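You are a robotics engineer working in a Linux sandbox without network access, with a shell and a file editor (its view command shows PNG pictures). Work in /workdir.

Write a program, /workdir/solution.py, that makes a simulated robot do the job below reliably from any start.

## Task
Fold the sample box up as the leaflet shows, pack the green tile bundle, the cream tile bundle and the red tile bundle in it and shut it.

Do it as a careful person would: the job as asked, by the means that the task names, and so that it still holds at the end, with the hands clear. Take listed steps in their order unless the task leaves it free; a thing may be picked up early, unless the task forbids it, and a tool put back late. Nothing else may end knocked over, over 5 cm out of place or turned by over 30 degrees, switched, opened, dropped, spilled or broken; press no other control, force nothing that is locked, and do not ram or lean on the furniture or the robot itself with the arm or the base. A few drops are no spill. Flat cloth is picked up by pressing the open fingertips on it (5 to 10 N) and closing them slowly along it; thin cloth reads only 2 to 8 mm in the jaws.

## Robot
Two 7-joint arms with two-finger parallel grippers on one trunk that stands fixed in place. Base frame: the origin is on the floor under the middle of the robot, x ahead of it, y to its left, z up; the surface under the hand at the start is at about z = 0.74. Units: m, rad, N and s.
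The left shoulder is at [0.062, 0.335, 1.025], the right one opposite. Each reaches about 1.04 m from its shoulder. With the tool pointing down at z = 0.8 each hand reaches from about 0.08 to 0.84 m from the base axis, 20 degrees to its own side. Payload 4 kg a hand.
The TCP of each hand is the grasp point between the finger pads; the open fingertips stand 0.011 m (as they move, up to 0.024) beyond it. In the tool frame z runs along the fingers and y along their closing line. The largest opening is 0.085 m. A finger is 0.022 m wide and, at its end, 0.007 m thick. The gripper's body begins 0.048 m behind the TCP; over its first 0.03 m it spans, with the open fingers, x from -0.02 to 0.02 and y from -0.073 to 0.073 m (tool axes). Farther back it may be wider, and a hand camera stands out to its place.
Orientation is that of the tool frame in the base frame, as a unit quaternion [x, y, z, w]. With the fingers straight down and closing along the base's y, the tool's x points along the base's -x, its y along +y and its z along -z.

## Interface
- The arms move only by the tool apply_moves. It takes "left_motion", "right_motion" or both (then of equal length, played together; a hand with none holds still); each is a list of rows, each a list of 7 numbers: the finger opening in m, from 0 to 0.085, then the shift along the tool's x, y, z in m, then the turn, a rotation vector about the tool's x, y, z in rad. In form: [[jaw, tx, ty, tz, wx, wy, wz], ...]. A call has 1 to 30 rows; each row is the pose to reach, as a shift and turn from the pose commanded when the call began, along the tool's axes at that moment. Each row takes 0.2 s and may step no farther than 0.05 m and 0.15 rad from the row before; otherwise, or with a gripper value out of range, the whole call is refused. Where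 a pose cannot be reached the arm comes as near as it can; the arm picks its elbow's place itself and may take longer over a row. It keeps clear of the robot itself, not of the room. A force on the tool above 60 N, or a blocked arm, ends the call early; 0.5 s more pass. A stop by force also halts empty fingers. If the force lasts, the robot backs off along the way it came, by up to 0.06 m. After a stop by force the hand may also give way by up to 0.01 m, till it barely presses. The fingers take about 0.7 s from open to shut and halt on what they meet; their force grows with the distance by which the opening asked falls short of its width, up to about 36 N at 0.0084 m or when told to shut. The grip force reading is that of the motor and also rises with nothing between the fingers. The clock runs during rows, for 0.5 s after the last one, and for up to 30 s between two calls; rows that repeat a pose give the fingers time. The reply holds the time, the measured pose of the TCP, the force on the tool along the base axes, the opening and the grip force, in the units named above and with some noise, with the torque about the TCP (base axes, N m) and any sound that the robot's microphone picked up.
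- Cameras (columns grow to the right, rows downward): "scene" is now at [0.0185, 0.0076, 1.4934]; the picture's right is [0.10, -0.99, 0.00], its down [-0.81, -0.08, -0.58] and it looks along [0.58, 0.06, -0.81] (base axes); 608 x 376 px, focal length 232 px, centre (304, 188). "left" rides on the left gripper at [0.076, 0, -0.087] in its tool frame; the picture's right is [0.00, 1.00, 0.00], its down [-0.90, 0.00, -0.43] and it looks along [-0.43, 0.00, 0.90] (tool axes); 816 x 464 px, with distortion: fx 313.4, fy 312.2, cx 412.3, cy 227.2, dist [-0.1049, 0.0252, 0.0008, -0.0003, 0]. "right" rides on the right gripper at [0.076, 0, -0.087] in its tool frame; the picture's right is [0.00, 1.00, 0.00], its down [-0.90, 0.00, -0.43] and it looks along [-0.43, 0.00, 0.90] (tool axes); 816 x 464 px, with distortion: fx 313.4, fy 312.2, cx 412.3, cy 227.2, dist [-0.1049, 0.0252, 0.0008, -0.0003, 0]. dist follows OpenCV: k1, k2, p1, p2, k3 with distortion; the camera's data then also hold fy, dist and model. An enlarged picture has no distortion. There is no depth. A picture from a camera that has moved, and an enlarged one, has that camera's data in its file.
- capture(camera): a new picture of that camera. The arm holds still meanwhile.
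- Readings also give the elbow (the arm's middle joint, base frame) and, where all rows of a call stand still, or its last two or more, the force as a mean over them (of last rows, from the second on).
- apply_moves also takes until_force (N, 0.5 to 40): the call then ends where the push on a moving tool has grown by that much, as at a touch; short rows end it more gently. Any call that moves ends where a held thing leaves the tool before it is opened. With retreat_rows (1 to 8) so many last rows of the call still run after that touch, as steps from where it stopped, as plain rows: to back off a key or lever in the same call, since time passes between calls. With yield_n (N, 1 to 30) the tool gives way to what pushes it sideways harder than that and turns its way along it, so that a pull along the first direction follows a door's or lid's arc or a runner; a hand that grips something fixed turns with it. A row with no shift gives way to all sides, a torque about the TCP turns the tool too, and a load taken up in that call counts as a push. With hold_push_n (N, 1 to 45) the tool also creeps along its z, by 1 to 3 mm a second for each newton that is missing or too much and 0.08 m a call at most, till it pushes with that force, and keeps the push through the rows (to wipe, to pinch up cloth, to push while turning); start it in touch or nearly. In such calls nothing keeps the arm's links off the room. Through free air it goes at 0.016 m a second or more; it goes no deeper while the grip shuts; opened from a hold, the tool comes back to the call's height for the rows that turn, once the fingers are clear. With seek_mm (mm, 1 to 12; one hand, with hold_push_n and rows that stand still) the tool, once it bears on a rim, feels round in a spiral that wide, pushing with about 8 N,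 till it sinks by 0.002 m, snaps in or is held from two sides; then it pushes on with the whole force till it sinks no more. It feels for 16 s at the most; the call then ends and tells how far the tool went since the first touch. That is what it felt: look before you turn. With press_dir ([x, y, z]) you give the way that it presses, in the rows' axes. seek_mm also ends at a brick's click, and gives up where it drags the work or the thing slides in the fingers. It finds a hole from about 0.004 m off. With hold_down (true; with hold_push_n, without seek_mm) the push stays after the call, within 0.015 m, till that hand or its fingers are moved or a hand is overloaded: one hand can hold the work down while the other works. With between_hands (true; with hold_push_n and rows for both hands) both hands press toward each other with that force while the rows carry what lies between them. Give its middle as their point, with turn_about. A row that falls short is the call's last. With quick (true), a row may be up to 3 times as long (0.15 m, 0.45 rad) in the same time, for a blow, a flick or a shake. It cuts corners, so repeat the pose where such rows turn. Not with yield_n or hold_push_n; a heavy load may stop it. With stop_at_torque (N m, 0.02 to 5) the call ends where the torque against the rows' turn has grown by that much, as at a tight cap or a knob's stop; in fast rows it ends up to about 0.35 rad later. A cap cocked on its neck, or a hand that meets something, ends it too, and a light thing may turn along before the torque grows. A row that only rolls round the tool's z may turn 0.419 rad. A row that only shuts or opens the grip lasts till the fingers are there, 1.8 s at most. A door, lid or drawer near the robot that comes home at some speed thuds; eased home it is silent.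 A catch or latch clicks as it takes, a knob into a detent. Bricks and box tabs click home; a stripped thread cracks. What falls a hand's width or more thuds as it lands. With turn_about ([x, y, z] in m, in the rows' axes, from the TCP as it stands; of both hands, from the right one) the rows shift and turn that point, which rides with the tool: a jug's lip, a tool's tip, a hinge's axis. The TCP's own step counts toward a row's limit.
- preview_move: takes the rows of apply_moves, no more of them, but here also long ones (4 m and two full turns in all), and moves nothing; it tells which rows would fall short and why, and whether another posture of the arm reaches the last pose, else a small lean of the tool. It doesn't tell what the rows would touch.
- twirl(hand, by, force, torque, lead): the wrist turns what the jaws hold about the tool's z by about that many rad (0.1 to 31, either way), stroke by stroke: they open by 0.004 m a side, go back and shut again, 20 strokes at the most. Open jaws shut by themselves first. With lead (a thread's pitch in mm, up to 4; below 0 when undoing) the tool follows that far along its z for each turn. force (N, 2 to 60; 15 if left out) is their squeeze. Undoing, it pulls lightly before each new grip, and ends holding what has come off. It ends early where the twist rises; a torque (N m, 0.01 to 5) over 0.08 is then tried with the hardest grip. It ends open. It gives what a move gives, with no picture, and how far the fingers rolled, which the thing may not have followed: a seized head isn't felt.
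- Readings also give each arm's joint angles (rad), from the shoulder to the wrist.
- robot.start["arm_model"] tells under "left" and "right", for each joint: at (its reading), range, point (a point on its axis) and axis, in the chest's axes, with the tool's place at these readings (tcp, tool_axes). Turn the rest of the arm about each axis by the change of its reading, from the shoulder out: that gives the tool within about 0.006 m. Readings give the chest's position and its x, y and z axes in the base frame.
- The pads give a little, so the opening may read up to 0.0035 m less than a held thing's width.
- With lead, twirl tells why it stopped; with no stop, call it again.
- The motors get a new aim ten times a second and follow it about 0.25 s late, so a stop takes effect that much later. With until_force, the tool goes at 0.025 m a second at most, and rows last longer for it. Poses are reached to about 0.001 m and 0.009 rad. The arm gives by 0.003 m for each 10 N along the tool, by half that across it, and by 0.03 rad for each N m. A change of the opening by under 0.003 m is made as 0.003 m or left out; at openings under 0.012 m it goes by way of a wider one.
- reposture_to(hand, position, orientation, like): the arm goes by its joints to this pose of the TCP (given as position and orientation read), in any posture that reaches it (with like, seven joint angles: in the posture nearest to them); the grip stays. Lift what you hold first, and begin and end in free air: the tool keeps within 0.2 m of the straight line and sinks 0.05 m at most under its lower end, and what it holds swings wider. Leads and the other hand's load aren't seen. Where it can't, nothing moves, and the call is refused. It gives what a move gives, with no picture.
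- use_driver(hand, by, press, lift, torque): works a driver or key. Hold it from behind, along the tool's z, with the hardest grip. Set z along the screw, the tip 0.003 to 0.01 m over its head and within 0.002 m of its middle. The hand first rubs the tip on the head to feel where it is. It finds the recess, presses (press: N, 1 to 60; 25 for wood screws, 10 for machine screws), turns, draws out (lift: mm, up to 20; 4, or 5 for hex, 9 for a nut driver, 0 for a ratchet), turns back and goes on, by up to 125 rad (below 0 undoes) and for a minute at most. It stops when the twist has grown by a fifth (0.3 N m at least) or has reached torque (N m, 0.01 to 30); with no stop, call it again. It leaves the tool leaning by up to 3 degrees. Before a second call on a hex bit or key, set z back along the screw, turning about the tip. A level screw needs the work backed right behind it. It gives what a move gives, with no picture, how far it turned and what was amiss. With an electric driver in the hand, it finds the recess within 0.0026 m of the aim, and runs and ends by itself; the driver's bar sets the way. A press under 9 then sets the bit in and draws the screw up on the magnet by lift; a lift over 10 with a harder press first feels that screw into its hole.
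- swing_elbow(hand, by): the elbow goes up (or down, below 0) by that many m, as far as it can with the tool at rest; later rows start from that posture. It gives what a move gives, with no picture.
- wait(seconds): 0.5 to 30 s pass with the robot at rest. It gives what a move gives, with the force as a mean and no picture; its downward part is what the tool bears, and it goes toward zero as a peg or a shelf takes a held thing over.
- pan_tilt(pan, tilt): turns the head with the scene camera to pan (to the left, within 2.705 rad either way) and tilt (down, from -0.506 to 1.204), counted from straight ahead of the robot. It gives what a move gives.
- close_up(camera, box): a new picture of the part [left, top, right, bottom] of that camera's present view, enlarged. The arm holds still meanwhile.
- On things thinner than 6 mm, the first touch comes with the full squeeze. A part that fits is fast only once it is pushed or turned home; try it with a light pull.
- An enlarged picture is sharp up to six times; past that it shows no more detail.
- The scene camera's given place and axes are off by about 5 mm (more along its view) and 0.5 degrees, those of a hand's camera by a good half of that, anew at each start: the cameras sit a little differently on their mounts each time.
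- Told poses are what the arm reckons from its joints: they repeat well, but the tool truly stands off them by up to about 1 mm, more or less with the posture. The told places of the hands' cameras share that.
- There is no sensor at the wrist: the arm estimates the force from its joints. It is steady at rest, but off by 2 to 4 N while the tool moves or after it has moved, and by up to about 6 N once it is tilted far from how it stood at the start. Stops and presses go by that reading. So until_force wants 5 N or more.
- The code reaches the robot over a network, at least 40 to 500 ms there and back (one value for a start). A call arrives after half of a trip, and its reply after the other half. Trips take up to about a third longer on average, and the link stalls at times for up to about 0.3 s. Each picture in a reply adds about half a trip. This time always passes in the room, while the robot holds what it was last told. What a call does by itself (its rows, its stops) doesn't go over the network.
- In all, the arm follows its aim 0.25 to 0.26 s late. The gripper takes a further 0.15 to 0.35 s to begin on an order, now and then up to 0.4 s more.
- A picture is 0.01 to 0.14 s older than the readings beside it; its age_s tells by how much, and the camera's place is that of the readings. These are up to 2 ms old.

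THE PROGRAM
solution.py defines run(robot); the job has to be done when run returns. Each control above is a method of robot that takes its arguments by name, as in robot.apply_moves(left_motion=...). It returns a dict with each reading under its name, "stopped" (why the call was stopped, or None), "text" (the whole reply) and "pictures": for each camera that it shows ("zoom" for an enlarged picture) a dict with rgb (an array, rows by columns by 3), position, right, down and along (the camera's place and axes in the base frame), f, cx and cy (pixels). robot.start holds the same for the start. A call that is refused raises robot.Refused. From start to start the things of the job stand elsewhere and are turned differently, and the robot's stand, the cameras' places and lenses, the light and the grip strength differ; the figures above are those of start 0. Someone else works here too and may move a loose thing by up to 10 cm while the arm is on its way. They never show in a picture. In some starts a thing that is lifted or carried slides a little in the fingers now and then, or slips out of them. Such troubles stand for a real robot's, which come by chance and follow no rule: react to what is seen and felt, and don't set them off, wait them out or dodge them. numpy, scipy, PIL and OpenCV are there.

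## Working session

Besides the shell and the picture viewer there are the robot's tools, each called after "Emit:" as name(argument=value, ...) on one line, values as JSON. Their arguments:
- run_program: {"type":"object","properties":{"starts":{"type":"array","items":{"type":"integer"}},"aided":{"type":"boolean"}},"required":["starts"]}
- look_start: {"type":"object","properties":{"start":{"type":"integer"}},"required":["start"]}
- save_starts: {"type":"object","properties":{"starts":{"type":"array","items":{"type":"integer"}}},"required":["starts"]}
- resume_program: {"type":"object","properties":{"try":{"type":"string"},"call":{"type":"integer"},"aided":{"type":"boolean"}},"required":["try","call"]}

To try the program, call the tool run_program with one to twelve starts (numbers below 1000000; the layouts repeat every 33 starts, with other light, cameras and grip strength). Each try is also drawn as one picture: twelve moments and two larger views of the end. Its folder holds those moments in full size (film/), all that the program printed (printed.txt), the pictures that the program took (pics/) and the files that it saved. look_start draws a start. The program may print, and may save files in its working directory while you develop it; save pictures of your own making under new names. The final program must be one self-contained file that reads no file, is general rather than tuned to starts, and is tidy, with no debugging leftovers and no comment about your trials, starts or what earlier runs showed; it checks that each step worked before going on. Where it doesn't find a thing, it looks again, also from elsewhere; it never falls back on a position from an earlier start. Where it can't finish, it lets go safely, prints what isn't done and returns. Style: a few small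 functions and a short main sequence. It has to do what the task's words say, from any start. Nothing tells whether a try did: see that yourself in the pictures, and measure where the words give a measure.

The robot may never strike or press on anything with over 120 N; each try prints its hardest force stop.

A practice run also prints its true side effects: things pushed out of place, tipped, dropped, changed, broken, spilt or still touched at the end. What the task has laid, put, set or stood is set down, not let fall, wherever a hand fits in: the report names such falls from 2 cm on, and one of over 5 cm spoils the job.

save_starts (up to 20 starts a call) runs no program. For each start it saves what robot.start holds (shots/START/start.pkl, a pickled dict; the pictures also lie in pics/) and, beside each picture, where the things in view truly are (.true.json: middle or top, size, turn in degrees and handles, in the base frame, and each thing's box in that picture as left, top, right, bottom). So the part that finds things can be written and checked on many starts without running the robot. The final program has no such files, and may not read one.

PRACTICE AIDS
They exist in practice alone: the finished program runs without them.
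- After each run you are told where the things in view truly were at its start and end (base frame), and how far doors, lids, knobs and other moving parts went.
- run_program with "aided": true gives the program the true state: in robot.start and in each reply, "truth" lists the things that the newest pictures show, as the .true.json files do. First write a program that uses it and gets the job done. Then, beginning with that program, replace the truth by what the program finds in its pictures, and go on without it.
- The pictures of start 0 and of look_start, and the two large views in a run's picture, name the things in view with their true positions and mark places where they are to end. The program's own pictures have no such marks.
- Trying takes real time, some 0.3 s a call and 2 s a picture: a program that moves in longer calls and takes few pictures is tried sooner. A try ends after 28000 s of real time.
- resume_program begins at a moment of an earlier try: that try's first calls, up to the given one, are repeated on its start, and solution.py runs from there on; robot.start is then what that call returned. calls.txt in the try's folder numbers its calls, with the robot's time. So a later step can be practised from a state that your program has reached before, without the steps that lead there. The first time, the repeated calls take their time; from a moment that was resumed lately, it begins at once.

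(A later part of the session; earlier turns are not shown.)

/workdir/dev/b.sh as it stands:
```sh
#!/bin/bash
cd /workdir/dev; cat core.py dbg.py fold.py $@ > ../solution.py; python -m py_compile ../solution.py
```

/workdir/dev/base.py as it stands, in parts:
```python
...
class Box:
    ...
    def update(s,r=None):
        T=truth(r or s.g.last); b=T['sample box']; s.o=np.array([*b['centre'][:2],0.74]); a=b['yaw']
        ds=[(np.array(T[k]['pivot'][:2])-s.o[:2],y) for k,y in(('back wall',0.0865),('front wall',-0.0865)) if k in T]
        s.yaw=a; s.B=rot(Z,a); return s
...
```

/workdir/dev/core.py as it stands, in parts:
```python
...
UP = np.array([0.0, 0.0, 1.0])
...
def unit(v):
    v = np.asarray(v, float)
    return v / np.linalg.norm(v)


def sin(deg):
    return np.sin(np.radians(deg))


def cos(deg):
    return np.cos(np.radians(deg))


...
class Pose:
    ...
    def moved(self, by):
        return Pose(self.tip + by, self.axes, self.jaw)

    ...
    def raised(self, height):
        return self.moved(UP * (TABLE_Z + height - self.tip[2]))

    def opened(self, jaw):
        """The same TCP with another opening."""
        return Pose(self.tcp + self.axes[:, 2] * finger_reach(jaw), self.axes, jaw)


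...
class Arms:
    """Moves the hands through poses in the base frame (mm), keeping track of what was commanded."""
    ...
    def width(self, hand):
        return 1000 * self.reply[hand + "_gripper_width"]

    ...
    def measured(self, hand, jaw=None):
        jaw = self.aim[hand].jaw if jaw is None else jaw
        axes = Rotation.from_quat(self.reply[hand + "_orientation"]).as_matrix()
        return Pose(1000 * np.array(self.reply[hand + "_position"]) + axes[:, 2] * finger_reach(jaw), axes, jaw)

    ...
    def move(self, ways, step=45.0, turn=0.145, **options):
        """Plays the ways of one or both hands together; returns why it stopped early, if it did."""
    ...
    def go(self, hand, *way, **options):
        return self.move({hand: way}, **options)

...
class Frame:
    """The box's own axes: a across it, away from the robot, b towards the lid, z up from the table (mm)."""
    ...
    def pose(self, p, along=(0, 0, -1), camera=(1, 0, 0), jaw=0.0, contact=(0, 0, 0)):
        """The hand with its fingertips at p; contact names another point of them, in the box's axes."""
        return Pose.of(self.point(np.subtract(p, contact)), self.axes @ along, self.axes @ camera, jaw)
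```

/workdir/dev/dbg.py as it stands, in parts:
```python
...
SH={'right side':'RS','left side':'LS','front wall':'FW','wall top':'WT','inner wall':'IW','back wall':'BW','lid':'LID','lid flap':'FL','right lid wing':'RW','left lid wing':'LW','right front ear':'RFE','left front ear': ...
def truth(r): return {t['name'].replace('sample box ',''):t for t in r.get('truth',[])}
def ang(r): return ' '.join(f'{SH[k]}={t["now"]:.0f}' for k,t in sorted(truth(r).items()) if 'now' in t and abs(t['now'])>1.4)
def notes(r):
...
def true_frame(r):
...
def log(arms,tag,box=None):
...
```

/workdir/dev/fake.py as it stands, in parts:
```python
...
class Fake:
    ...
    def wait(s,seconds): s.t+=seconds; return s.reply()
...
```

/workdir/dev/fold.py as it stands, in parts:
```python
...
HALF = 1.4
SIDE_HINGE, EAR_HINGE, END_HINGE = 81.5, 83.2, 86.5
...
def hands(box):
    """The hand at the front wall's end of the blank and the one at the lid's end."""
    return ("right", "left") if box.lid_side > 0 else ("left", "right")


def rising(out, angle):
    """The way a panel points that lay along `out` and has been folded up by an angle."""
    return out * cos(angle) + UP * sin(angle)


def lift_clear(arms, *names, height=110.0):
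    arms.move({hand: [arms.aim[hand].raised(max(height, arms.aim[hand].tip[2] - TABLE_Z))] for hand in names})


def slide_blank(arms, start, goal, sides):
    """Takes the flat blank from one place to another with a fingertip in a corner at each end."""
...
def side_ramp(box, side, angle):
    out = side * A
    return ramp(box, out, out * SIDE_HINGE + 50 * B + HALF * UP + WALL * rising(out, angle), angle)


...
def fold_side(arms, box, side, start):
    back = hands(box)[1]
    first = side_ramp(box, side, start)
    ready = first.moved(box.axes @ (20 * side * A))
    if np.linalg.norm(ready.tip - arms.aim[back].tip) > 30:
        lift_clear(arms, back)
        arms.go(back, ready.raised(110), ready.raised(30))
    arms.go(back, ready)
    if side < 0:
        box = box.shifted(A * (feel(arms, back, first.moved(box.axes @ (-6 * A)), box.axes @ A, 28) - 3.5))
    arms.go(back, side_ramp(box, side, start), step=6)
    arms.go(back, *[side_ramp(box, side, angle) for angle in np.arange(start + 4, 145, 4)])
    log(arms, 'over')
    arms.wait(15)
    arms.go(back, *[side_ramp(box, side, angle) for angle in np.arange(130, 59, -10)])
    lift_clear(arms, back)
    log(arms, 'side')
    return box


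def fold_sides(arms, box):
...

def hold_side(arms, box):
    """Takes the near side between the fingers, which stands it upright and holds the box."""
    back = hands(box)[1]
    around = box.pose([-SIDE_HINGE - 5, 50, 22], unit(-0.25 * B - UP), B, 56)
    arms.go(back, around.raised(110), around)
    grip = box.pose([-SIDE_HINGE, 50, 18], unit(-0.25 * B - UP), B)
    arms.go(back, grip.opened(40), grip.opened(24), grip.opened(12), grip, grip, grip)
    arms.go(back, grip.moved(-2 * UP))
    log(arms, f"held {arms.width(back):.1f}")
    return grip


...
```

View /tmp/a.png

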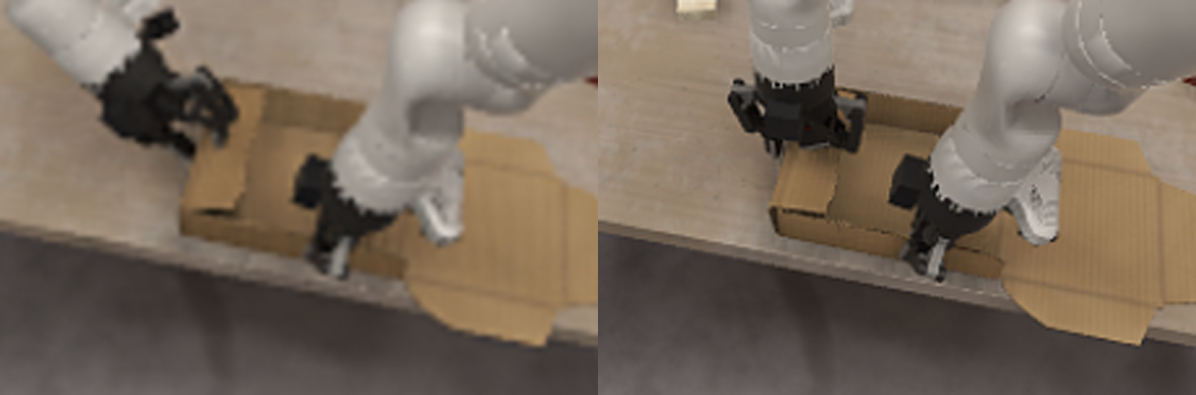

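```bash
cd /workdir; python - <<'E'
s=open('/workdir/dev/fold.py').read()
s=s[:s.index("def hold_side(")]
s=s.replace("np.arange(start + 4, 145, 4)","np.arange(start + 4, 163, 4)").replace("np.arange(130, 59, -10)","np.arange(150, 69, -10)").replace("arms.wait(15)","arms.wait(12)")
s=s.replace('''    arms.go(back, *[side_ramp(box, side, angle) for angle in np.arange(150, 69, -10)])
''','''    arms.go(back, *[side_ramp(box, side, angle) for angle in np.arange(150, 69, -10)], side_ramp(box, side, 70).moved(box.axes @ (6 * side * A)))
''')
s+='''def hold_side(arms, box, side):
    """Takes a side between the fingers, which stands it upright and holds the box."""
    back = hands(box)[1]
    slant = unit(-0.25 * B - UP)
    around = box.pose([side * (SIDE_HINGE + 2), 50, 22], slant, B, 44)
    arms.go(back, around.raised(100), around)
    grip = box.pose([side * SIDE_HINGE, 50, 18], slant, B)
    arms.go(back, grip.opened(28), grip.opened(14), grip, grip, grip, grip.moved(-2 * UP))
    log(arms, f"held {arms.width(back):.1f}")
    return grip


def let_go(arms, hand, jaw=36.0, height=100.0):
    here = arms.measured(hand)
    arms.go(hand, here.opened(jaw / 2), here.opened(jaw), here.opened(jaw), here.opened(jaw))
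    arms.go(hand, arms.aim[hand].raised(height))


def fold_ear(arms, box, side, end, over):
    """Pushes an ear round past its place, since it springs back by about half."""
    hand = hands(box)[end > 0]
    out, ahead = side * A, end * B

    def pushing(angle, away=0.0):
        along = ahead * cos(angle) - out * sin(angle)
        normal = out * cos(angle) + ahead * sin(angle)
        half = 11 * abs(normal @ A) + 10 * abs(normal @ B) + HALF
        hinge = out * SIDE_HINGE + ahead * EAR_HINGE
        return box.pose(hinge + 38 * along + (half + away) * normal + 18 * UP, unit(-0.35 * ahead - UP), A)

    arms.go(hand, pushing(0, 14).raised(100), pushing(0, 14))
    arms.go(hand, *map(pushing, np.linspace(0, over, 15)))
    arms.wait(10)
    log(arms, 'ear over')
    arms.go(hand, *map(pushing, np.arange(over - 15, 79, -15)), pushing(70, 6))
    lift_clear(arms, hand, height=100)
    log(arms, 'ear')


def straddling(box, inner, tilt, jaw):
    """The hand leaning back over the front wall, with its inner fingertip at a point (b, z)."""
    across = B * cos(tilt) + UP * sin(tilt)
    return box.pose(np.r_[0, inner] - across * jaw / 2, B * sin(tilt) - UP * cos(tilt), A, jaw)


def fold_front(arms, box, grip):
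    """Raises the front wall and rolls the inner wall over it, till its tabs are in their slots."""
    front, back = hands(box)
    arms.go(back, grip.moved(38 * UP), step=8)
    under = straddling(box, (-176, 12), 45, 0)
    arms.go(front, under.moved(box.axes @ [0, -45, 90]), under.moved(box.axes @ [0, -45, 0]))
    arms.go(front, under, step=10)
    arms.go(back, grip.moved(-2 * UP), step=6)
    arms.go(front, *[straddling(box, (-END_HINGE - 82 * cos(a), 82 * sin(a)), 45, 0) for a in range(20, 86, 5)], step=8)
    log(arms, 'raised')
    for part in (range(0, 46, 15), range(60, 91, 15)):
        arms.go(front, *[straddling(box, (-88 + 33 * sin(a), 54 + 31 * cos(a)), 45, min(48, 20 + 0.7 * a)) for a in part], step=4)
        log(arms, 'top')
    for droop in range(15, 91, 15):
        inner = np.array([-79.6, 52.5]) + 26 * np.array([cos(droop), -sin(droop)]) + HALF * np.array([sin(droop), cos(droop)])
        gap = inner - [-87.9, min(24, inner[1])]
        arms.go(front, straddling(box, inner, np.degrees(np.arctan2(gap[1], gap[0])), np.linalg.norm(gap)), step=4)
        log(arms, f"droop{droop} w{arms.width(front):.1f}")
    hold = arms.aim[front].opened(0)
    arms.go(front, hold, hold, hold); log(arms, f"shut w{arms.width(front):.1f}")
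    return hold


def raise_back(arms, box, hold):
    """Lifts the tray so that a finger gets under the lid, and swings the lid up with the back wall."""
    front, back = hands(box)

    def under(b, z):
        return box.pose([0, b, z], unit(-B - UP), A)

    arms.go(front, hold.moved(36 * UP), step=8)
    log(arms, 'lifted')
    arms.go(back, under(372, 100), under(372, 12))
    arms.go(back, under(327, 12), step=10)
    arms.go(front, hold.moved(-2 * UP), step=6)
    for part in (range(8, 45, 4), range(46, 91, 4)):
        arms.go(back, *[under(END_HINGE + 234 * cos(a) + 4 * sin(a), 234 * sin(a)) for a in part], step=20)
        log(arms, 'back')
    arms.wait(10)
    arms.go(back, *[under(END_HINGE + 234 * cos(a) + 4 * sin(a), 234 * sin(a)) for a in range(86, 41, -4)], under(330, 150), step=20)
    log(arms, 'let go')
    arms.wait(15)
    log(arms, 'later')
'''
open('/workdir/dev/fold.py','w').write(s)
E
cat > dev/m2.py <<'E'
def run(robot):
    arms=Arms(robot); box=true_frame(robot.start); front,back=hands(box)
    goal=Frame(388+90,-70*box.lid_side,box.lid_side*np.pi/2)
    mid=Frame(box.place[0],*goal.place[1:])
    slide_blank(arms,box,mid,(1,-1))
    slide_blank(arms,mid,goal,(1,1))
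    box=fold_sides(arms,goal); print(box.place); log(arms,'end')
    T=truth(arms.reply)
    if min(T['left side']['now'],T['right side']['now'])<60: return
    hold_side(arms,box,1); fold_ear(arms,box,1,-1,142); let_go(arms,back)
    grip=hold_side(arms,box,-1); fold_ear(arms,box,-1,-1,142)
    hold=fold_front(arms,box,grip)
    if arms.width(front)>14: return
    let_go(arms,front,40,60); log(arms,'free'); arms.go(front,hold.opened(40)); arms.go(front,hold.opened(20),hold,hold,hold)
    let_go(arms,back)
    fold_ear(arms,box,1,1,146); fold_ear(arms,box,-1,1,146)
    raise_back(arms,box,hold)
E
dev/b.sh m2.py
```

```text
(no output)
```

Emit:
run_program(starts=[7], aided=true)

```text
start 7: the program ran to its end; ended at 209 s after 73 calls; force stops 3, the hardest at 72 N; side effects: sb box front is still touched; sb box inner is still touched; sb box right side is still touched; picture: runs/023_start7/film.png
truly, at the start (base frame, m): sample box middle [0.57, 0.118, 0.741], turned 177.0 degrees; green tile bundle middle [0.436, 0.445, 0.749], turned -169.0 degrees; sample box inside top [0.57, 0.116, 0.743], turned 177.0 degrees; cream tile bundle middle [0.699, 0.339, 0.749], turned 15.0 degrees; red tile bundle middle [0.713, -0.296, 0.749], turned 161.0 degrees; sample box lid middle [0.558, -0.101, 0.741], turned to 0.0 degrees (shut 90.0, open 0.0); sample box right lid wing middle [0.461, -0.099, 0.741], turned to 0.0 degrees (shut 90.0, open 0.0); sample box lid flap middle [0.552, -0.204, 0.741], turned to 0.0 degrees (shut 90.0, open 0.0); sample box left lid wing middle [0.654, -0.11, 0.741], turned to 0.0 degrees (shut 90.0, open 0.0); sample box back wall middle [0.564, 0.006, 0.741], turned to -0.0 degrees (shut 90.0, open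 0.0); sample box right back ear middle [0.457, 0.012, 0.741], turned to 0.0 degrees (shut 90.0, open 0.0); sample box left back ear middle [0.671, 0.0, 0.741], turned to 0.0 degrees (shut 90.0, open 0.0); sample box inner wall middle [0.579, 0.287, 0.741], turned to -0.0 degrees (shut 90.0, open 0.0); sample box right front ear middle [0.469, 0.236, 0.741], turned to -0.0 degrees (shut 90.0, open 0.0); sample box wall top middle [0.578, 0.259, 0.741], turned to -0.0 degrees (shut 90.0, open 0.0); sample box front wall middle [0.576, 0.23, 0.741], turned to -0.0 degrees (shut 90.0, open 0.0)
truly, at the end (base frame, m): sample box middle [0.482, 0.069, 0.741], turned -179.0 degrees; green tile bundle middle [0.436, 0.445, 0.749], turned -169.0 degrees; sample box inside top [0.482, 0.067, 0.743], turned -179.0 degrees; cream tile bundle middle [0.699, 0.339, 0.749], turned 15.0 degrees; red tile bundle middle [0.713, -0.296, 0.749], turned 161.0 degrees; sample box wall top middle [0.481, 0.153, 0.792], turned to 96.9 degrees (shut 90.0, open 0.0); sample box front wall middle [0.481, 0.156, 0.767], turned to 88.8 degrees (shut 90.0, open 0.0); sample box inner wall middle [0.481, 0.141, 0.768], turned to 62.6 degrees (shut 90.0, open 0.0); sample box right side middle [0.4, 0.068, 0.767], turned to 88.7 degrees (shut 90.0, open 0.0); sample box left front ear middle [0.533, 0.153, 0.767], turned to 89.5 degrees (shut 90.0, open 0.0); sample box right back ear middle [0.39, -0.041, 0.767], turned to -23.1 degrees (shut 90.0, open 0.0); sample box back wall middle [0.483, -0.043, 0.741], turned to 0.0 degrees (shut 90.0, open 0.0); sample box right front ear middle [0.372, 0.162, 0.766], turned to -67.8 degrees (shut 90.0, open 0.0); sample box left side middle [0.563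, 0.07, 0.767], turned to 90.0 degrees (shut 90.0, open 0.0); sample box right lid wing middle [0.388, -0.155, 0.742], turned to 0.0 degrees (shut 90.0, open 0.0); sample box left back ear middle [0.571, -0.041, 0.767], turned to -12.9 degrees (shut 90.0, open 0.0)
truly, parts that move: sample box lid turns from 90 (shut) to 0 (open) degrees: 0 at the start, -0.1 to 0 on the way, -0 at the end; sample box right lid wing turns from 90 (shut) to 0 (open) degrees: 0 at the start, 0 to 0 on the way, 0 at the end; sample box lid flap turns from 90 (shut) to 0 (open) degrees: 0 at the start, 0 to 0 on the way, 0 at the end; sample box left lid wing turns from 90 (shut) to 0 (open) degrees: 0 at the start, 0 to 1.3 on the way, 1.3 at the end; sample box back wall turns from 90 (shut) to 0 (open) degrees: -0 at the start, -2.2 to 14.6 on the way, 0 at the end; sample box right back ear turns from 90 (shut) to 0 (open) degrees: 0 at the start, -46.5 to 0 on the way, -23.1 at the end; sample box left back ear turns from 90 (shut) to 0 (open) degrees: 0 at the start, -27.9 to 0.1 on the way, -12.9 at the end; sample box inner wall turns from 90 (shut) to 0 (open) degrees: -0 at the start, -0 to 62.6 on the way, 62.6 at the end
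  0 -1] Fr[ 0 -1  5]
   ! 166 stops so far: 1, the hardest at 60 N | stopped in row 6 (left hand): the force on the tool passed its limit at 60 N (the readings are from after the stop); the commanded pose is now the measured one
   ! 168 stops so far: 2, the hardest at 66 N | stopped in row 3 (left hand): the force on the tool passed its limit at 66 N (the readings are from after the stop); the commanded pose is now the measured one
178 ear over: BW=-2 FW=2 LBE=-13 LFE=82 LS=87 RBE=-23 RFE=-8 RS=90 @(482,70,-90.0) tilt 2 Fl[-1  0  4] Fr[ 2 -1  3] [stops so far: 2, the hardest at 66 N]
   ! 180 stops so far: 3, the hardest at 72 N | stopped in row 3 (left hand): the force on the tool passed its limit at 72 N (the readings are from after the stop); the commanded pose is now the measured one
181 ear: LBE=-13 LFE=81 LS=87 RBE=-23 RFE=-10 RS=91 @(480,50,-91.0) tilt 1 Fl[-1 -1 -1] Fr[ 0 -1  1] [stops so far: 3, the hardest at 72 N]
193 raised: FW=76 IW=8 LBE=-13 LFE=87 LS=84 RBE=-23 RFE=-43 RS=89 WT=9 @(482,64,-90.7) Fl[-2  0 -4] Fr[-2 -4  6] [stops so far: 3, the hardest at 72 N]
195 top: FW=90 IW=13 LBE=-13 LFE=91 LS=84 RBE=-23 RFE=-68 RS=89 WT=20 @(482,63,-90.7) Fl[-2  1  2] Fr[-2 -3  7] [stops so far: 3, the hardest at 72 N]
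198 top: FW=86 IW=12 LBE=-13 LFE=93 LS=85 RBE=-23 RFE=-60 RS=89 WT=72 @(482,63,-90.7) Fl[0 0 2] Fr[-1 -3  6] [stops so far: 3, the hardest at 72 N]
200 droop15 w42.1: FW=86 IW=11 LBE=-13 LFE=91 LS=89 RBE=-23 RFE=-60 RS=89 WT=90 @(482,63,-90.7) Fl[0 0 2] Fr[-1 -2  6] [stops so far: 3, the hardest at 72 N]
201 droop30 w37.2: FW=86 IW=15 LBE=-13 LFE=89 LS=90 RBE=-23 RFE=-59 RS=89 WT=94 @(482,63,-90.7) Fl[-1 -2  6] Fr[-1 -2  7] [stops so far: 3, the hardest at 72 N]
203 droop45 w32.0: FW=87 IW=31 LBE=-13 LFE=89 LS=90 RBE=-23 RFE=-61 RS=89 WT=92 @(482,64,-90.5) Fl[-1 -4  6] Fr[-1 -1  6] [stops so far: 3, the hardest at 72 N]
204 droop60 w25.2: FW=88 IW=40 LBE=-13 LFE=90 LS=90 RBE=-23 RFE=-64 RS=89 WT=98 @(482,67,-89.8) Fl[-2 -5  4] Fr[0 0 5] [stops so far: 3, the hardest at 72 N]
206 droop75 w18.7: FW=89 IW=57 LBE=-13 LFE=90 LS=90 RBE=-23 RFE=-68 RS=89 WT=98 @(482,68,-89.3) Fl[-2 -6  3] Fr[1 1 5] [stops so far: 3, the hardest at 72 N]
207 droop90 w17.7: FW=89 IW=62 LBE=-13 LFE=90 LS=90 RBE=-23 RFE=-68 RS=89 WT=97 @(482,69,-89.3) Fl[-2 -7  4] Fr[1 2 4] [stops so far: 3, the hardest at 72 N]
209 shut w17.7: FW=89 IW=63 LBE=-13 LFE=90 LS=90 RBE=-23 RFE=-68 RS=89 WT=97 @(482,69,-89.3) Fl[-2 -7  3] Fr[1 2 3] [stops so far: 3, the hardest at 72 N]
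```

```bash
cd /workdir; d=$(ls -d runs/* | tail -1); echo $d; cut -c1-140 $d/printed.txt | grep -v feel | head -22
```

```text
runs/023_start7
32 pressed:  @(478,72,-90.9) Fl[ 0  1 15] Fr[ 0 -1  0]
[477.5  70.   -1.6]
43 up: BW=14 FW=2 LFE=2 LS=54 RS=8 @(514,73,-93.5) tilt 56 Fl[-1  1 20] Fr[-2  1  0]
51 down: BW=4 FW=2 LS=16 @(481,71,-90.5) tilt 16 Fl[ 0  1 15] Fr[1 0 2]
55 released: LS=22 @(480,72,-90.9) Fl[-1 -1 -2] Fr[1 0 2]
75 over: LS=22 RBE=-21 RFE=-21 RS=145 @(482,72,-90.3) Fl[ 1  0 19] Fr[-8 -4 20]
91 side: LS=22 RBE=-23 RFE=-23 RS=90 @(482,72,-90.0) Fl[ 1  0 20] Fr[ 1 -1  1]
107 over: LBE=-14 LFE=-14 LS=142 RBE=-23 RFE=-23 RS=90 @(481,72,-90.7) Fl[ 0  0 20] Fr[ 5 -3 16]
124 side: LBE=-13 LFE=-13 LS=87 RBE=-23 RFE=-23 RS=90 @(481,72,-90.7) Fl[-1  0 21] Fr[ 0 -1  2]
[480.6  70.   -1.6]
130 end: LBE=-13 LFE=-13 LS=87 RFE=-23 RS=90 @(481,72,-90.7) Fl[ 0 -2  0] Fr[ 0 -1  2]
137 held 3.1: LBE=-13 LFE=-13 LS=90 RBE=-23 RFE=-23 RS=90 @(480,71,-90.2) Fl[-1 -1  0] Fr[-1 -1  4]
153 ear over: LBE=-13 LFE=138 LS=90 RBE=-23 RFE=-23 RS=90 @(480,71,-89.7) Fl[-1  0 -1] Fr[ 0 -1  4]
156 ear: LBE=-13 LFE=82 LS=90 RBE=-23 RFE=-23 RS=90 @(480,71,-89.7) Fl[ 0 -1 -1] Fr[ 0 -1  4]
164 held 2.9: LBE=-13 LFE=82 LS=88 RBE=-23 RFE=-23 RS=90 @(481,71,-89.7) Fl[-1  0 -1] Fr[ 0 -1  5]
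   ! 166 stops so far: 1, the hardest at 60 N | stopped in row 6 (left hand): the force on the tool passed its limit at 60 N (the readings a
   ! 168 stops so far: 2, the hardest at 66 N | stopped in row 3 (left hand): the force on the tool passed its limit at 66 N (the readings a
178 ear over: BW=-2 FW=2 LBE=-13 LFE=82 LS=87 RBE=-23 RFE=-8 RS=90 @(482,70,-90.0) tilt 2 Fl[-1  0  4] Fr[ 2 -1  3] [stops so far: 2, the ha
   ! 180 stops so far: 3, the hardest at 72 N | stopped in row 3 (left hand): the force on the tool passed its limit at 72 N (the readings a
181 ear: LBE=-13 LFE=81 LS=87 RBE=-23 RFE=-10 RS=91 @(480,50,-91.0) tilt 1 Fl[-1 -1 -1] Fr[ 0 -1  1] [stops so far: 3, the hardest at 72 N]
193 raised: FW=76 IW=8 LBE=-13 LFE=87 LS=84 RBE=-23 RFE=-43 RS=89 WT=9 @(482,64,-90.7) Fl[-2  0 -4] Fr[-2 -4  6] [stops so far: 3, the harde
195 top: FW=90 IW=13 LBE=-13 LFE=91 LS=84 RBE=-23 RFE=-68 RS=89 WT=20 @(482,63,-90.7) Fl[-2  1  2] Fr[-2 -3  7] [stops so far: 3, the hardes
```

```bash
cd /workdir; python - <<'E'
s=open('/workdir/dev/fold.py').read()
s=s.replace("pushing(0, 14).raised(100), pushing(0, 14))","pushing(-35, 8).raised(100), pushing(-35, 8))").replace("np.linspace(0, over, 15)","np.linspace(-25, over, 17)")
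s=s.replace('''        gap = inner - [-87.9, min(24, inner[1])]
        arms.go(front, straddling(box, inner, np.degrees(np.arctan2(gap[1], gap[0])), np.linalg.norm(gap)), step=4)
''','''        tilt = np.interp(droop, [0, 70], [42, 0])
        arms.go(front, straddling(box, inner, tilt, (inner[0] + 87.9) / cos(tilt)), step=4)
''').replace("np.arange(start + 4, 163, 4)","np.linspace(start + 4, 155 if side < 0 else 158, 36)")
open('/workdir/dev/fold.py','w').write(s)
E
grep -E ' 16[0-9]\.' runs/023_start7/calls.txt
cat > dev/m3.py <<'E'
def run(robot):
    arms=Arms(robot); box=Frame(480.6,70,-np.pi/2); front,back=hands(box)
    grip=box.pose([-SIDE_HINGE, 50, 18], unit(-0.25*B-UP), B); arms.aim[back]=arms.measured(back,0); arms.aim[front]=arms.measured(front,0)
    arms.go(back,grip.moved(-2*UP))
    fold_ear(arms,box,-1,-1,142)
    hold=fold_front(arms,box,grip)
    if arms.width(front)>14: return
    let_go(arms,front,40,60); log(arms,'free'); arms.go(front,hold.opened(40)); arms.go(front,hold.opened(20),hold,hold,hold)
    let_go(arms,back)
    fold_ear(arms,box,1,1,146); fold_ear(arms,box,-1,1,146)
    raise_back(arms,box,hold)
E
dev/b.sh m3.py
```

```text
53 161.7 s apply_moves
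54 164.2 s apply_moves
55 166.4 s apply_moves
56 167.6 s apply_moves
```

Emit:
resume_program(try="runs/023_start7", call=54, aided=true)

```text
start 7: the program ran to its end; ended at 312 s after 45 calls; force stops 0; side effects: sb box inner is still touched; picture: runs/024_start7/film.png
truly, at the start (base frame, m): sample box middle [0.57, 0.118, 0.741], turned 177.0 degrees; green tile bundle middle [0.436, 0.445, 0.749], turned -169.0 degrees; sample box inside top [0.57, 0.116, 0.743], turned 177.0 degrees; cream tile bundle middle [0.699, 0.339, 0.749], turned 15.0 degrees; red tile bundle middle [0.713, -0.296, 0.749], turned 161.0 degrees; sample box lid middle [0.558, -0.101, 0.741], turned to 0.0 degrees (shut 90.0, open 0.0); sample box right lid wing middle [0.461, -0.099, 0.741], turned to 0.0 degrees (shut 90.0, open 0.0); sample box lid flap middle [0.552, -0.204, 0.741], turned to 0.0 degrees (shut 90.0, open 0.0); sample box left lid wing middle [0.654, -0.11, 0.741], turned to 0.0 degrees (shut 90.0, open 0.0); sample box back wall middle [0.564, 0.006, 0.741], turned to -0.0 degrees (shut 90.0, open 0.0); sample box right back ear middle [0.457, 0.012, 0.741], turned to 0.0 degrees (shut 90.0, open 0.0); sample box left back ear middle [0.671, 0.0, 0.741], turned to 0.0 degrees (shut 90.0, open 0.0); sample box inner wall middle [0.579, 0.287, 0.741], turned to -0.0 degrees (shut 90.0, open 0.0); sample box right front ear middle [0.469, 0.236, 0.741], turned to -0.0 degrees (shut 90.0, open 0.0); sample box wall top middle [0.578, 0.259, 0.741], turned to -0.0 degrees (shut 90.0, open 0.0); sample box front wall middle [0.576, 0.23, 0.741], turned to -0.0 degrees (shut 90.0, open 0.0)
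truly, at the end (base frame, m): sample box middle [0.479, 0.065, 0.742], turned -180.0 degrees; green tile bundle middle [0.436, 0.445, 0.749], turned -169.0 degrees; sample box inside top [0.479, 0.063, 0.743], turned -180.0 degrees; cream tile bundle middle [0.699, 0.339, 0.749], turned 15.0 degrees; red tile bundle middle [0.713, -0.296, 0.749], turned 161.0 degrees; sample box inner wall middle [0.478, 0.156, 0.791], turned to 97.2 degrees (shut 90.0, open 0.0); sample box wall top middle [0.478, 0.181, 0.787], turned to 24.6 degrees (shut 90.0, open 0.0); sample box front wall middle [0.478, 0.166, 0.763], turned to 56.2 degrees (shut 90.0, open 0.0); sample box left front ear middle [0.53, 0.149, 0.766], turned to 88.7 degrees (shut 90.0, open 0.0); sample box right front ear middle [0.427, 0.149, 0.766], turned to 88.7 degrees (shut 90.0, open 0.0); sample box left side middle [0.559, 0.066, 0.768], turned to 92.0 degrees (shut 90.0, open 0.0); sample box right side middle [0.398, 0.065, 0.768], turned to 92.0 degrees (shut 90.0, open 0.0); sample box lid flap middle [0.48, -0.257, 0.742], turned to 0.0 degrees (shut 90.0, open 0.0); sample box left back ear middle [0.531, -0.021, 0.767], turned to 83.5 degrees (shut 90.0, open 0.0); sample box right back ear middle [0.427, -0.02, 0.767], turned to 87.2 degrees (shut 90.0, open 0.0); sample box lid middle [0.479, -0.154, 0.742], turned to 0.0 degrees (shut 90.0, open 0.0)
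truly, parts that move: sample box lid turns from 90 (shut) to 0 (open) degrees: 0 at the start, -0.1 to 0.1 on the way, 0 at the end; sample box right lid wing turns from 90 (shut) to 0 (open) degrees: 0 at the start, 0 to 0 on the way, 0 at the end; sample box lid flap turns from 90 (shut) to 0 (open) degrees: 0 at the start, 0 to 0 on the way, 0 at the end; sample box left lid wing turns from 90 (shut) to 0 (open) degrees: 0 at the start, 0 to 1.3 on the way, 1.1 at the end; sample box back wall turns from 90 (shut) to 0 (open) degrees: -0 at the start, -1.6 to 14.6 on the way, -0.4 at the end; sample box right back ear turns from 90 (shut) to 0 (open) degrees: 0 at the start, -46.5 to 146.8 on the way, 87.2 at the end; sample box left back ear turns from 90 (shut) to 0 (open) degrees: 0 at the start, -27.9 to 140.8 on the way, 83.5 at the end; sample box inner wall turns from 90 (shut) to 0 (open) degrees: -0 at the start, -0 to 130.6 on the way, 97.2 at the end
 -1  6]
197 raised: FW=56 IW=46 LBE=-13 LFE=84 LS=85 RBE=-23 RFE=88 RS=90 WT=21 @(480,67,-90.3) Fl[0 1 0] Fr[-3 -6  8]
200 top: FW=78 IW=48 LBE=-13 LFE=88 LS=84 RBE=-23 RFE=89 RS=90 WT=20 @(480,67,-90.5) Fl[-1 -1  1] Fr[-2 -6  8]
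203 top: FW=81 IW=83 LBE=-13 LFE=88 LS=84 RBE=-23 RFE=89 RS=90 WT=22 @(480,67,-90.3) Fl[0 0 1] Fr[-2 -5  8]
204 droop15 w41.1: FW=84 IW=94 LBE=-13 LFE=89 LS=84 RBE=-23 RFE=89 RS=90 WT=20 @(480,67,-90.3) Fl[-1 -1  1] Fr[-2 -5  8]
206 droop30 w35.1: FW=85 IW=104 LBE=-13 LFE=89 LS=85 RBE=-23 RFE=89 RS=90 WT=20 @(481,68,-90.3) Fl[ 0 -1  3] Fr[-2 -4  7]
208 droop45 w28.3: FW=88 IW=117 LBE=-13 LFE=89 LS=87 RBE=-23 RFE=90 RS=90 WT=18 @(480,69,-90.2) Fl[-3  0  2] Fr[-1 -3  7]
210 droop60 w23.7: FW=90 IW=127 LBE=-13 LFE=90 LS=87 RBE=-23 RFE=90 RS=90 WT=18 @(481,70,-89.8) Fl[-2 -1  1] Fr[-1 -2  7]
211 droop75 w19.5: FW=90 IW=131 LBE=-13 LFE=90 LS=88 RBE=-23 RFE=90 RS=90 WT=23 @(480,71,-89.7) Fl[-2 -3  4] Fr[-1 -1  6]
212 droop90 w15.6: FW=90 IW=129 LBE=-13 LFE=90 LS=88 RBE=-23 RFE=90 RS=90 WT=34 @(480,71,-89.7) Fl[-2 -4  4] Fr[-1 -1  6]
214 shut w12.5: FW=90 IW=127 LBE=-13 LFE=90 LS=88 RBE=-23 RFE=90 RS=90 WT=43 @(480,71,-89.7) Fl[-2 -2  4] Fr[-1 -1  6]
217 free: FW=67 IW=87 LBE=-13 LFE=87 LS=88 RBE=-23 RFE=88 RS=90 WT=22 @(481,71,-89.8) Fl[-1  0  0] Fr[ 0 -1  6]
242 ear over: FW=61 IW=84 LBE=141 LFE=88 LS=91 RBE=-23 RFE=88 RS=91 WT=37 @(482,69,-90.0) Fl[-5  7 50] Fr[ 0 -2  0]
245 ear: FW=61 IW=84 LBE=84 LFE=88 LS=91 RFE=88 RS=91 WT=37 @(482,69,-90.0) Fl[-5  7 49] Fr[0 0 0]
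262 ear over: FW=62 IW=85 LBE=84 LFE=89 LS=92 RBE=147 RFE=89 RS=92 WT=36 @(483,68,-90.2) Fl[-4  5 49] Fr[ 1 -3  0]
265 ear: FW=62 IW=85 LBE=84 LFE=89 LS=92 RBE=87 RFE=89 RS=92 WT=36 @(483,68,-90.2) Fl[-4  5 50] Fr[0 0 0]
   ! 267 stopped in row 5 (left hand): the held thing left the tool; the commanded pose is now the measured one
267 lifted: FW=58 IW=82 LBE=84 LFE=86 LS=88 RBE=87 RFE=89 RS=92 WT=22 @(475,66,-89.7) Fl[ 0 -1 -1] Fr[0 0 0] [stopped in row 5 (left hand): the held thing left the tool; the commanded pose is now the measured o]
278 back: FW=55 IW=97 LBE=84 LFE=88 LS=91 RBE=87 RFE=88 RS=91 WT=25 @(476,65,-89.7) Fl[-12   3  54] Fr[3 1 1]
281 back: FW=55 IW=97 LBE=84 LFE=88 LS=91 RBE=87 RFE=88 RS=91 WT=25 @(476,65,-89.7) Fl[-12   2  53] Fr[1 0 1]
297 let go: FW=56 IW=97 LBE=84 LFE=89 LS=92 RBE=87 RFE=89 RS=92 WT=25 @(478,65,-89.6) Fl[-10   1  52] Fr[1 1 0]
312 later: FW=56 IW=97 LBE=84 LFE=89 LS=92 RBE=87 RFE=89 RS=92 WT=25 @(479,65,-89.9) Fl[-8  1 51] Fr[0 1 0]
```

```bash
cd /workdir; head -4 runs/024_start7/printed.txt | cut -c1-140; head -14 runs/024_start7/calls.txt | tr '\n' ';'; sed -n '55,72p' runs/024_start7/calls.txt | tr '\n' ';'; python - <<'E'
import cv2,glob,numpy as np
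f=sorted(glob.glob('/workdir/runs/024_start7/film/*')); print(f)
ims=[cv2.imread(x) for x in f[:6]]
h,w=ims[0].shape[:2]
o=[cv2.resize(i[int(h*.42):int(h*.8),int(w*.30):int(w*.66)],None,fx=1.8,fy=1.8,interpolation=cv2.INTER_CUBIC) for i in ims]
cv2.imwrite('/tmp/a.png',np.vstack([np.hstack(o[:3]),np.hstack(o[3:])]))
E
```

```text
182 ear over: LBE=-13 LFE=82 LS=88 RBE=-23 RFE=136 RS=90 @(481,70,-90.0) Fl[-1  0  0] Fr[ 1 -1  7]
185 ear: LBE=-13 LFE=82 LS=88 RBE=-23 RFE=80 RS=90 @(481,70,-90.2) Fl[-1 -1 -1] Fr[ 1 -1  6]
197 raised: FW=56 IW=46 LBE=-13 LFE=84 LS=85 RBE=-23 RFE=88 RS=90 WT=21 @(480,67,-90.3) Fl[0 1 0] Fr[-3 -6  8]
200 top: FW=78 IW=48 LBE=-13 LFE=88 LS=84 RBE=-23 RFE=89 RS=90 WT=20 @(480,67,-90.5) Fl[-1 -1  1] Fr[-2 -6  8]
1 4.5 s apply_moves;2 8.9 s apply_moves;3 10.9 s apply_moves;4 13.6 s apply_moves;5 15.2 s apply_moves;6 17.4 s apply_moves;7 19.4 s apply_moves;8 24.1 s apply_moves;9 25.7 s apply_moves;10 29.9 s apply_moves;11 31.9 s apply_moves;12 36.1 s apply_moves;13 37.7 s apply_moves;14 42.9 s apply_moves;55 165.3 s apply_moves;56 167.2 s apply_moves;57 171.4 s apply_moves;58 182.2 s wait;59 183.9 s apply_moves;60 185.2 s apply_moves;61 187.0 s apply_moves;62 189.0 s apply_moves;63 190.8 s apply_moves;64 193.0 s apply_moves;65 196.9 s apply_moves;66 200.2 s apply_moves;67 202.8 s apply_moves;68 204.5 s apply_moves;69 206.2 s apply_moves;70 207.8 s apply_moves;71 209.5 s apply_moves;72 211.0 s apply_moves;['/workdir/runs/024_start7/film/00_0s.png', '/workdir/runs/024_start7/film/01_24s.png', '/workdir/runs/024_start7/film/02_43s.png', '/workdir/runs/024_start7/film/03_62s.png', '/workdir/runs/024_start7/film/04_92s.png', '/workdir/runs/024_start7/film/05_120s.png', '/workdir/runs/024_start7/film/06_134s.png', '/workdir/runs/024_start7/film/07_162s.png',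 '/workdir/runs/024_start7/film/08_193s.png', '/workdir/runs/024_start7/film/09_231s.png', '/workdir/runs/024_start7/film/10_278s.png', '/workdir/runs/024_start7/film/11_312s.png']
```

```bash
cd /workdir; sed -n '73,75p' runs/024_start7/calls.txt | tr '\n' ';'; cat > dev/m3.py <<'E'
def run(robot):
    arms=Arms(robot); box=Frame(480.6,70,-np.pi/2); front,back=hands(box)
    grip=box.pose([-SIDE_HINGE, 50, 18], unit(-0.25*B-UP), B); arms.aim[back]=arms.measured(back,0); arms.aim[front]=arms.measured(front,0)
    hold=box.pose([0,-83,25]); arms.move({back:[grip.moved(-2*UP)],front:[hold]})
    for d in (3,6,9,12,15):
        arms.go(front,hold.moved(-d*UP),step=2); log(arms,f'down{d} w{arms.width(front):.1f} z{arms.measured(front).tip[2]-740:.1f}')
    arms.go(front,hold.moved(-8*UP))
    let_go(arms,front,40,70); log(arms,'free')
    if truth(arms.reply)['inner wall']['now']<85 or truth(arms.reply)['wall top']['now']<80: return
    hold=box.pose([0,-83,20])
    arms.go(front,hold.opened(40)); arms.go(front,hold.opened(20),hold,hold,hold)
    let_go(arms,back); log(arms,'held')
    fold_ear(arms,box,1,1,150); fold_ear(arms,box,-1,1,146)
    raise_back(arms,box,hold)
E
dev/b.sh m3.py
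```

```text
73 212.5 s apply_moves;74 213.9 s apply_moves;75 215.9 s apply_moves;
```

Emit:
resume_program(try="runs/024_start7", call=74, aided=true)

```text
start 7: the program ran to its end; ended at 226 s after 9 calls; force stops 0; side effects: sb box right side is still touched; picture: runs/025_start7/film.png
truly, at the start (base frame, m): sample box middle [0.57, 0.118, 0.741], turned 177.0 degrees; green tile bundle middle [0.436, 0.445, 0.749], turned -169.0 degrees; sample box inside top [0.57, 0.116, 0.743], turned 177.0 degrees; cream tile bundle middle [0.699, 0.339, 0.749], turned 15.0 degrees; red tile bundle middle [0.713, -0.296, 0.749], turned 161.0 degrees; sample box lid middle [0.558, -0.101, 0.741], turned to 0.0 degrees (shut 90.0, open 0.0); sample box right lid wing middle [0.461, -0.099, 0.741], turned to 0.0 degrees (shut 90.0, open 0.0); sample box lid flap middle [0.552, -0.204, 0.741], turned to 0.0 degrees (shut 90.0, open 0.0); sample box left lid wing middle [0.654, -0.11, 0.741], turned to 0.0 degrees (shut 90.0, open 0.0); sample box back wall middle [0.564, 0.006, 0.741], turned to -0.0 degrees (shut 90.0, open 0.0); sample box right back ear middle [0.457, 0.012, 0.741], turned to 0.0 degrees (shut 90.0, open 0.0); sample box left back ear middle [0.671, 0.0, 0.741], turned to 0.0 degrees (shut 90.0, open 0.0); sample box inner wall middle [0.579, 0.287, 0.741], turned to -0.0 degrees (shut 90.0, open 0.0); sample box right front ear middle [0.469, 0.236, 0.741], turned to -0.0 degrees (shut 90.0, open 0.0); sample box wall top middle [0.578, 0.259, 0.741], turned to -0.0 degrees (shut 90.0, open 0.0); sample box front wall middle [0.576, 0.23, 0.741], turned to -0.0 degrees (shut 90.0, open 0.0)
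truly, at the end (base frame, m): sample box middle [0.481, 0.069, 0.741], turned -180.0 degrees; green tile bundle middle [0.436, 0.445, 0.749], turned -169.0 degrees; sample box inside top [0.481, 0.068, 0.743], turned -180.0 degrees; cream tile bundle middle [0.699, 0.339, 0.749], turned 15.0 degrees; red tile bundle middle [0.713, -0.296, 0.749], turned 161.0 degrees; sample box inner wall middle [0.481, 0.165, 0.798], turned to 74.0 degrees (shut 90.0, open 0.0); sample box wall top middle [0.481, 0.188, 0.785], turned to 32.9 degrees (shut 90.0, open 0.0); sample box right side middle [0.399, 0.069, 0.767], turned to 89.7 degrees (shut 90.0, open 0.0); sample box right back ear middle [0.388, -0.04, 0.767], turned to -23.1 degrees (shut 90.0, open 0.0); sample box front wall middle [0.481, 0.172, 0.762], turned to 51.7 degrees (shut 90.0, open 0.0); sample box left front ear middle [0.534, 0.155, 0.768], turned to 85.2 degrees (shut 90.0, open 0.0); sample box right front ear middle [0.428, 0.154, 0.767], turned to 87.1 degrees (shut 90.0, open 0.0); sample box back wall middle [0.481, -0.043, 0.741], turned to 0.0 degrees (shut 90.0, open 0.0); sample box left side middle [0.564, 0.069, 0.767], turned to 87.2 degrees (shut 90.0, open 0.0); sample box right lid wing middle [0.384, -0.153, 0.742], turned to 0.0 degrees (shut 90.0, open 0.0); sample box left back ear middle [0.57, -0.042, 0.767], turned to -12.9 degrees (shut 90.0, open 0.0)
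truly, parts that move: sample box lid turns from 90 (shut) to 0 (open) degrees: 0 at the start, 0 to 0 on the way, 0 at the end; sample box right lid wing turns from 90 (shut) to 0 (open) degrees: 0 at the start, 0 to 0 on the way, 0 at the end; sample box lid flap turns from 90 (shut) to 0 (open) degrees: 0 at the start, 0 to 0 on the way, 0 at the end; sample box left lid wing turns from 90 (shut) to 0 (open) degrees: 0 at the start, 0 to 0 on the way, 0 at the end; sample box back wall turns from 90 (shut) to 0 (open) degrees: -0 at the start, -1.6 to 0.1 on the way, 0 at the end; sample box right back ear turns from 90 (shut) to 0 (open) degrees: 0 at the start, -23.1 to 0 on the way, -23.1 at the end; sample box left back ear turns from 90 (shut) to 0 (open) degrees: 0 at the start, -13 to 0 on the way, -12.9 at the end; sample box inner wall turns from 90 (shut) to 0 (open) degrees: -0 at the start, -0 to 130.6 on the way, 74 at the end
216 down3 w9.1 z26.2: FW=91 IW=122 LBE=-13 LFE=90 LS=88 RBE=-23 RFE=90 RS=90 WT=56 @(480,71,-89.7) Fl[-4  1 12] Fr[0 2 6]
217 down6 w9.1 z25.9: FW=90 IW=120 LBE=-13 LFE=90 LS=88 RBE=-23 RFE=90 RS=90 WT=59 @(480,71,-89.7) Fl[-5  2 17] Fr[0 2 6]
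218 down9 w9.1 z25.8: FW=90 IW=120 LBE=-13 LFE=90 LS=88 RBE=-23 RFE=90 RS=90 WT=60 @(480,71,-89.7) Fl[-7  3 23] Fr[1 2 5]
220 down12 w9.1 z23.7: FW=90 IW=119 LBE=-13 LFE=90 LS=88 RBE=-23 RFE=90 RS=90 WT=60 @(481,71,-89.8) Fl[-6  2 24] Fr[0 2 6]
221 down15 w9.1 z20.9: FW=90 IW=119 LBE=-13 LFE=90 LS=88 RBE=-23 RFE=90 RS=90 WT=60 @(481,71,-89.8) Fl[-6  1 25] Fr[0 1 6]
226 free: FW=52 IW=74 LBE=-13 LFE=85 LS=87 RBE=-23 RFE=87 RS=90 WT=33 @(481,69,-90.0) Fl[ 0  0 -1] Fr[-1 -2  7]
```

```bash
cd /workdir; python - <<'E'
s=open('/workdir/dev/fold.py').read()
s=s.replace('''def hold_side(arms, box, side):''','''def side_grip(box, side, angle=90.0):
    """The hand that pinches a side and holds it at an angle."""
    up = rising(side * A, angle)
    return box.pose(side * SIDE_HINGE * A + 50 * B + 18 * up, unit(-0.25 * B - up), B)


def hold_side(arms, box, side):''')
s=s.replace('''    slant = unit(-0.25 * B - UP)
    around = box.pose([side * (SIDE_HINGE + 2), 50, 22], slant, B, 44)
    arms.go(back, around.raised(100), around)
    grip = box.pose([side * SIDE_HINGE, 50, 18], slant, B)
''','''    grip = side_grip(box, side)
    around = grip.opened(44).moved(box.axes @ (2 * side * A))
    arms.go(back, around.raised(100), around)
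''')
s=s.replace("def fold_front(arms, box, grip):","def fold_front(arms, box):")
s=s.replace('''    arms.go(back, grip.moved(38 * UP), step=8)
''','''    grip, leaning = side_grip(box, -1), side_grip(box, -1, 78)
    arms.go(back, leaning, leaning.moved(38 * UP), step=8)
''')
s=s.replace('''    arms.go(back, grip.moved(-2 * UP), step=6)
''','''    arms.go(back, leaning.moved(-2 * UP), step=6)
''')
s=s.replace('''    log(arms, 'raised')
''','''    log(arms, 'raised')
    arms.go(back, grip.moved(-2 * UP), turn=0.06)
''')
s=s.replace("for droop in range(15, 91, 15):","for droop in range(15, 91, 15):").replace('''        log(arms, f"droop{droop} w{arms.width(front):.1f}")''','''        if droop % 30 == 0: log(arms, f"droop{droop} w{arms.width(front):.1f}")''')
open('/workdir/dev/fold.py','w').write(s)
s=open('/workdir/dev/dbg.py').read()
s=s.replace("def ang(r): return","HIDE=set()\ndef ang(r): return").replace("if 'now' in t and","if 'now' in t and SH[k] not in HIDE and")
open('/workdir/dev/dbg.py','w').write(s)
E
cat > dev/m3.py <<'E'
def run(robot):
    arms=Arms(robot); box=Frame(480.6,70,-np.pi/2); front,back=hands(box); HIDE.update(['LBE','RBE'])
    arms.aim[back]=arms.measured(back,0); arms.aim[front]=arms.measured(front,0)
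    arms.go(back,side_grip(box,-1).moved(-2*UP))
    fold_ear(arms,box,-1,-1,148)
    hold=fold_front(arms,box)
    let_go(arms,front,40,70); log(arms,'free')
    if truth(arms.reply)['inner wall']['now']<85 or truth(arms.reply)['wall top']['now']<80: return
    hold=box.pose([0,-83,20]); HIDE.clear(); HIDE.update(['FW','WT','IW','LFE','RFE'])
    arms.go(front,hold.opened(40)); arms.go(front,hold.opened(20),hold,hold,hold)
    let_go(arms,back); log(arms,'held')
    fold_ear(arms,box,1,1,150); fold_ear(arms,box,-1,1,146)
    raise_back(arms,box,hold)
E
dev/b.sh m3.py
```

```text
(no output)
```

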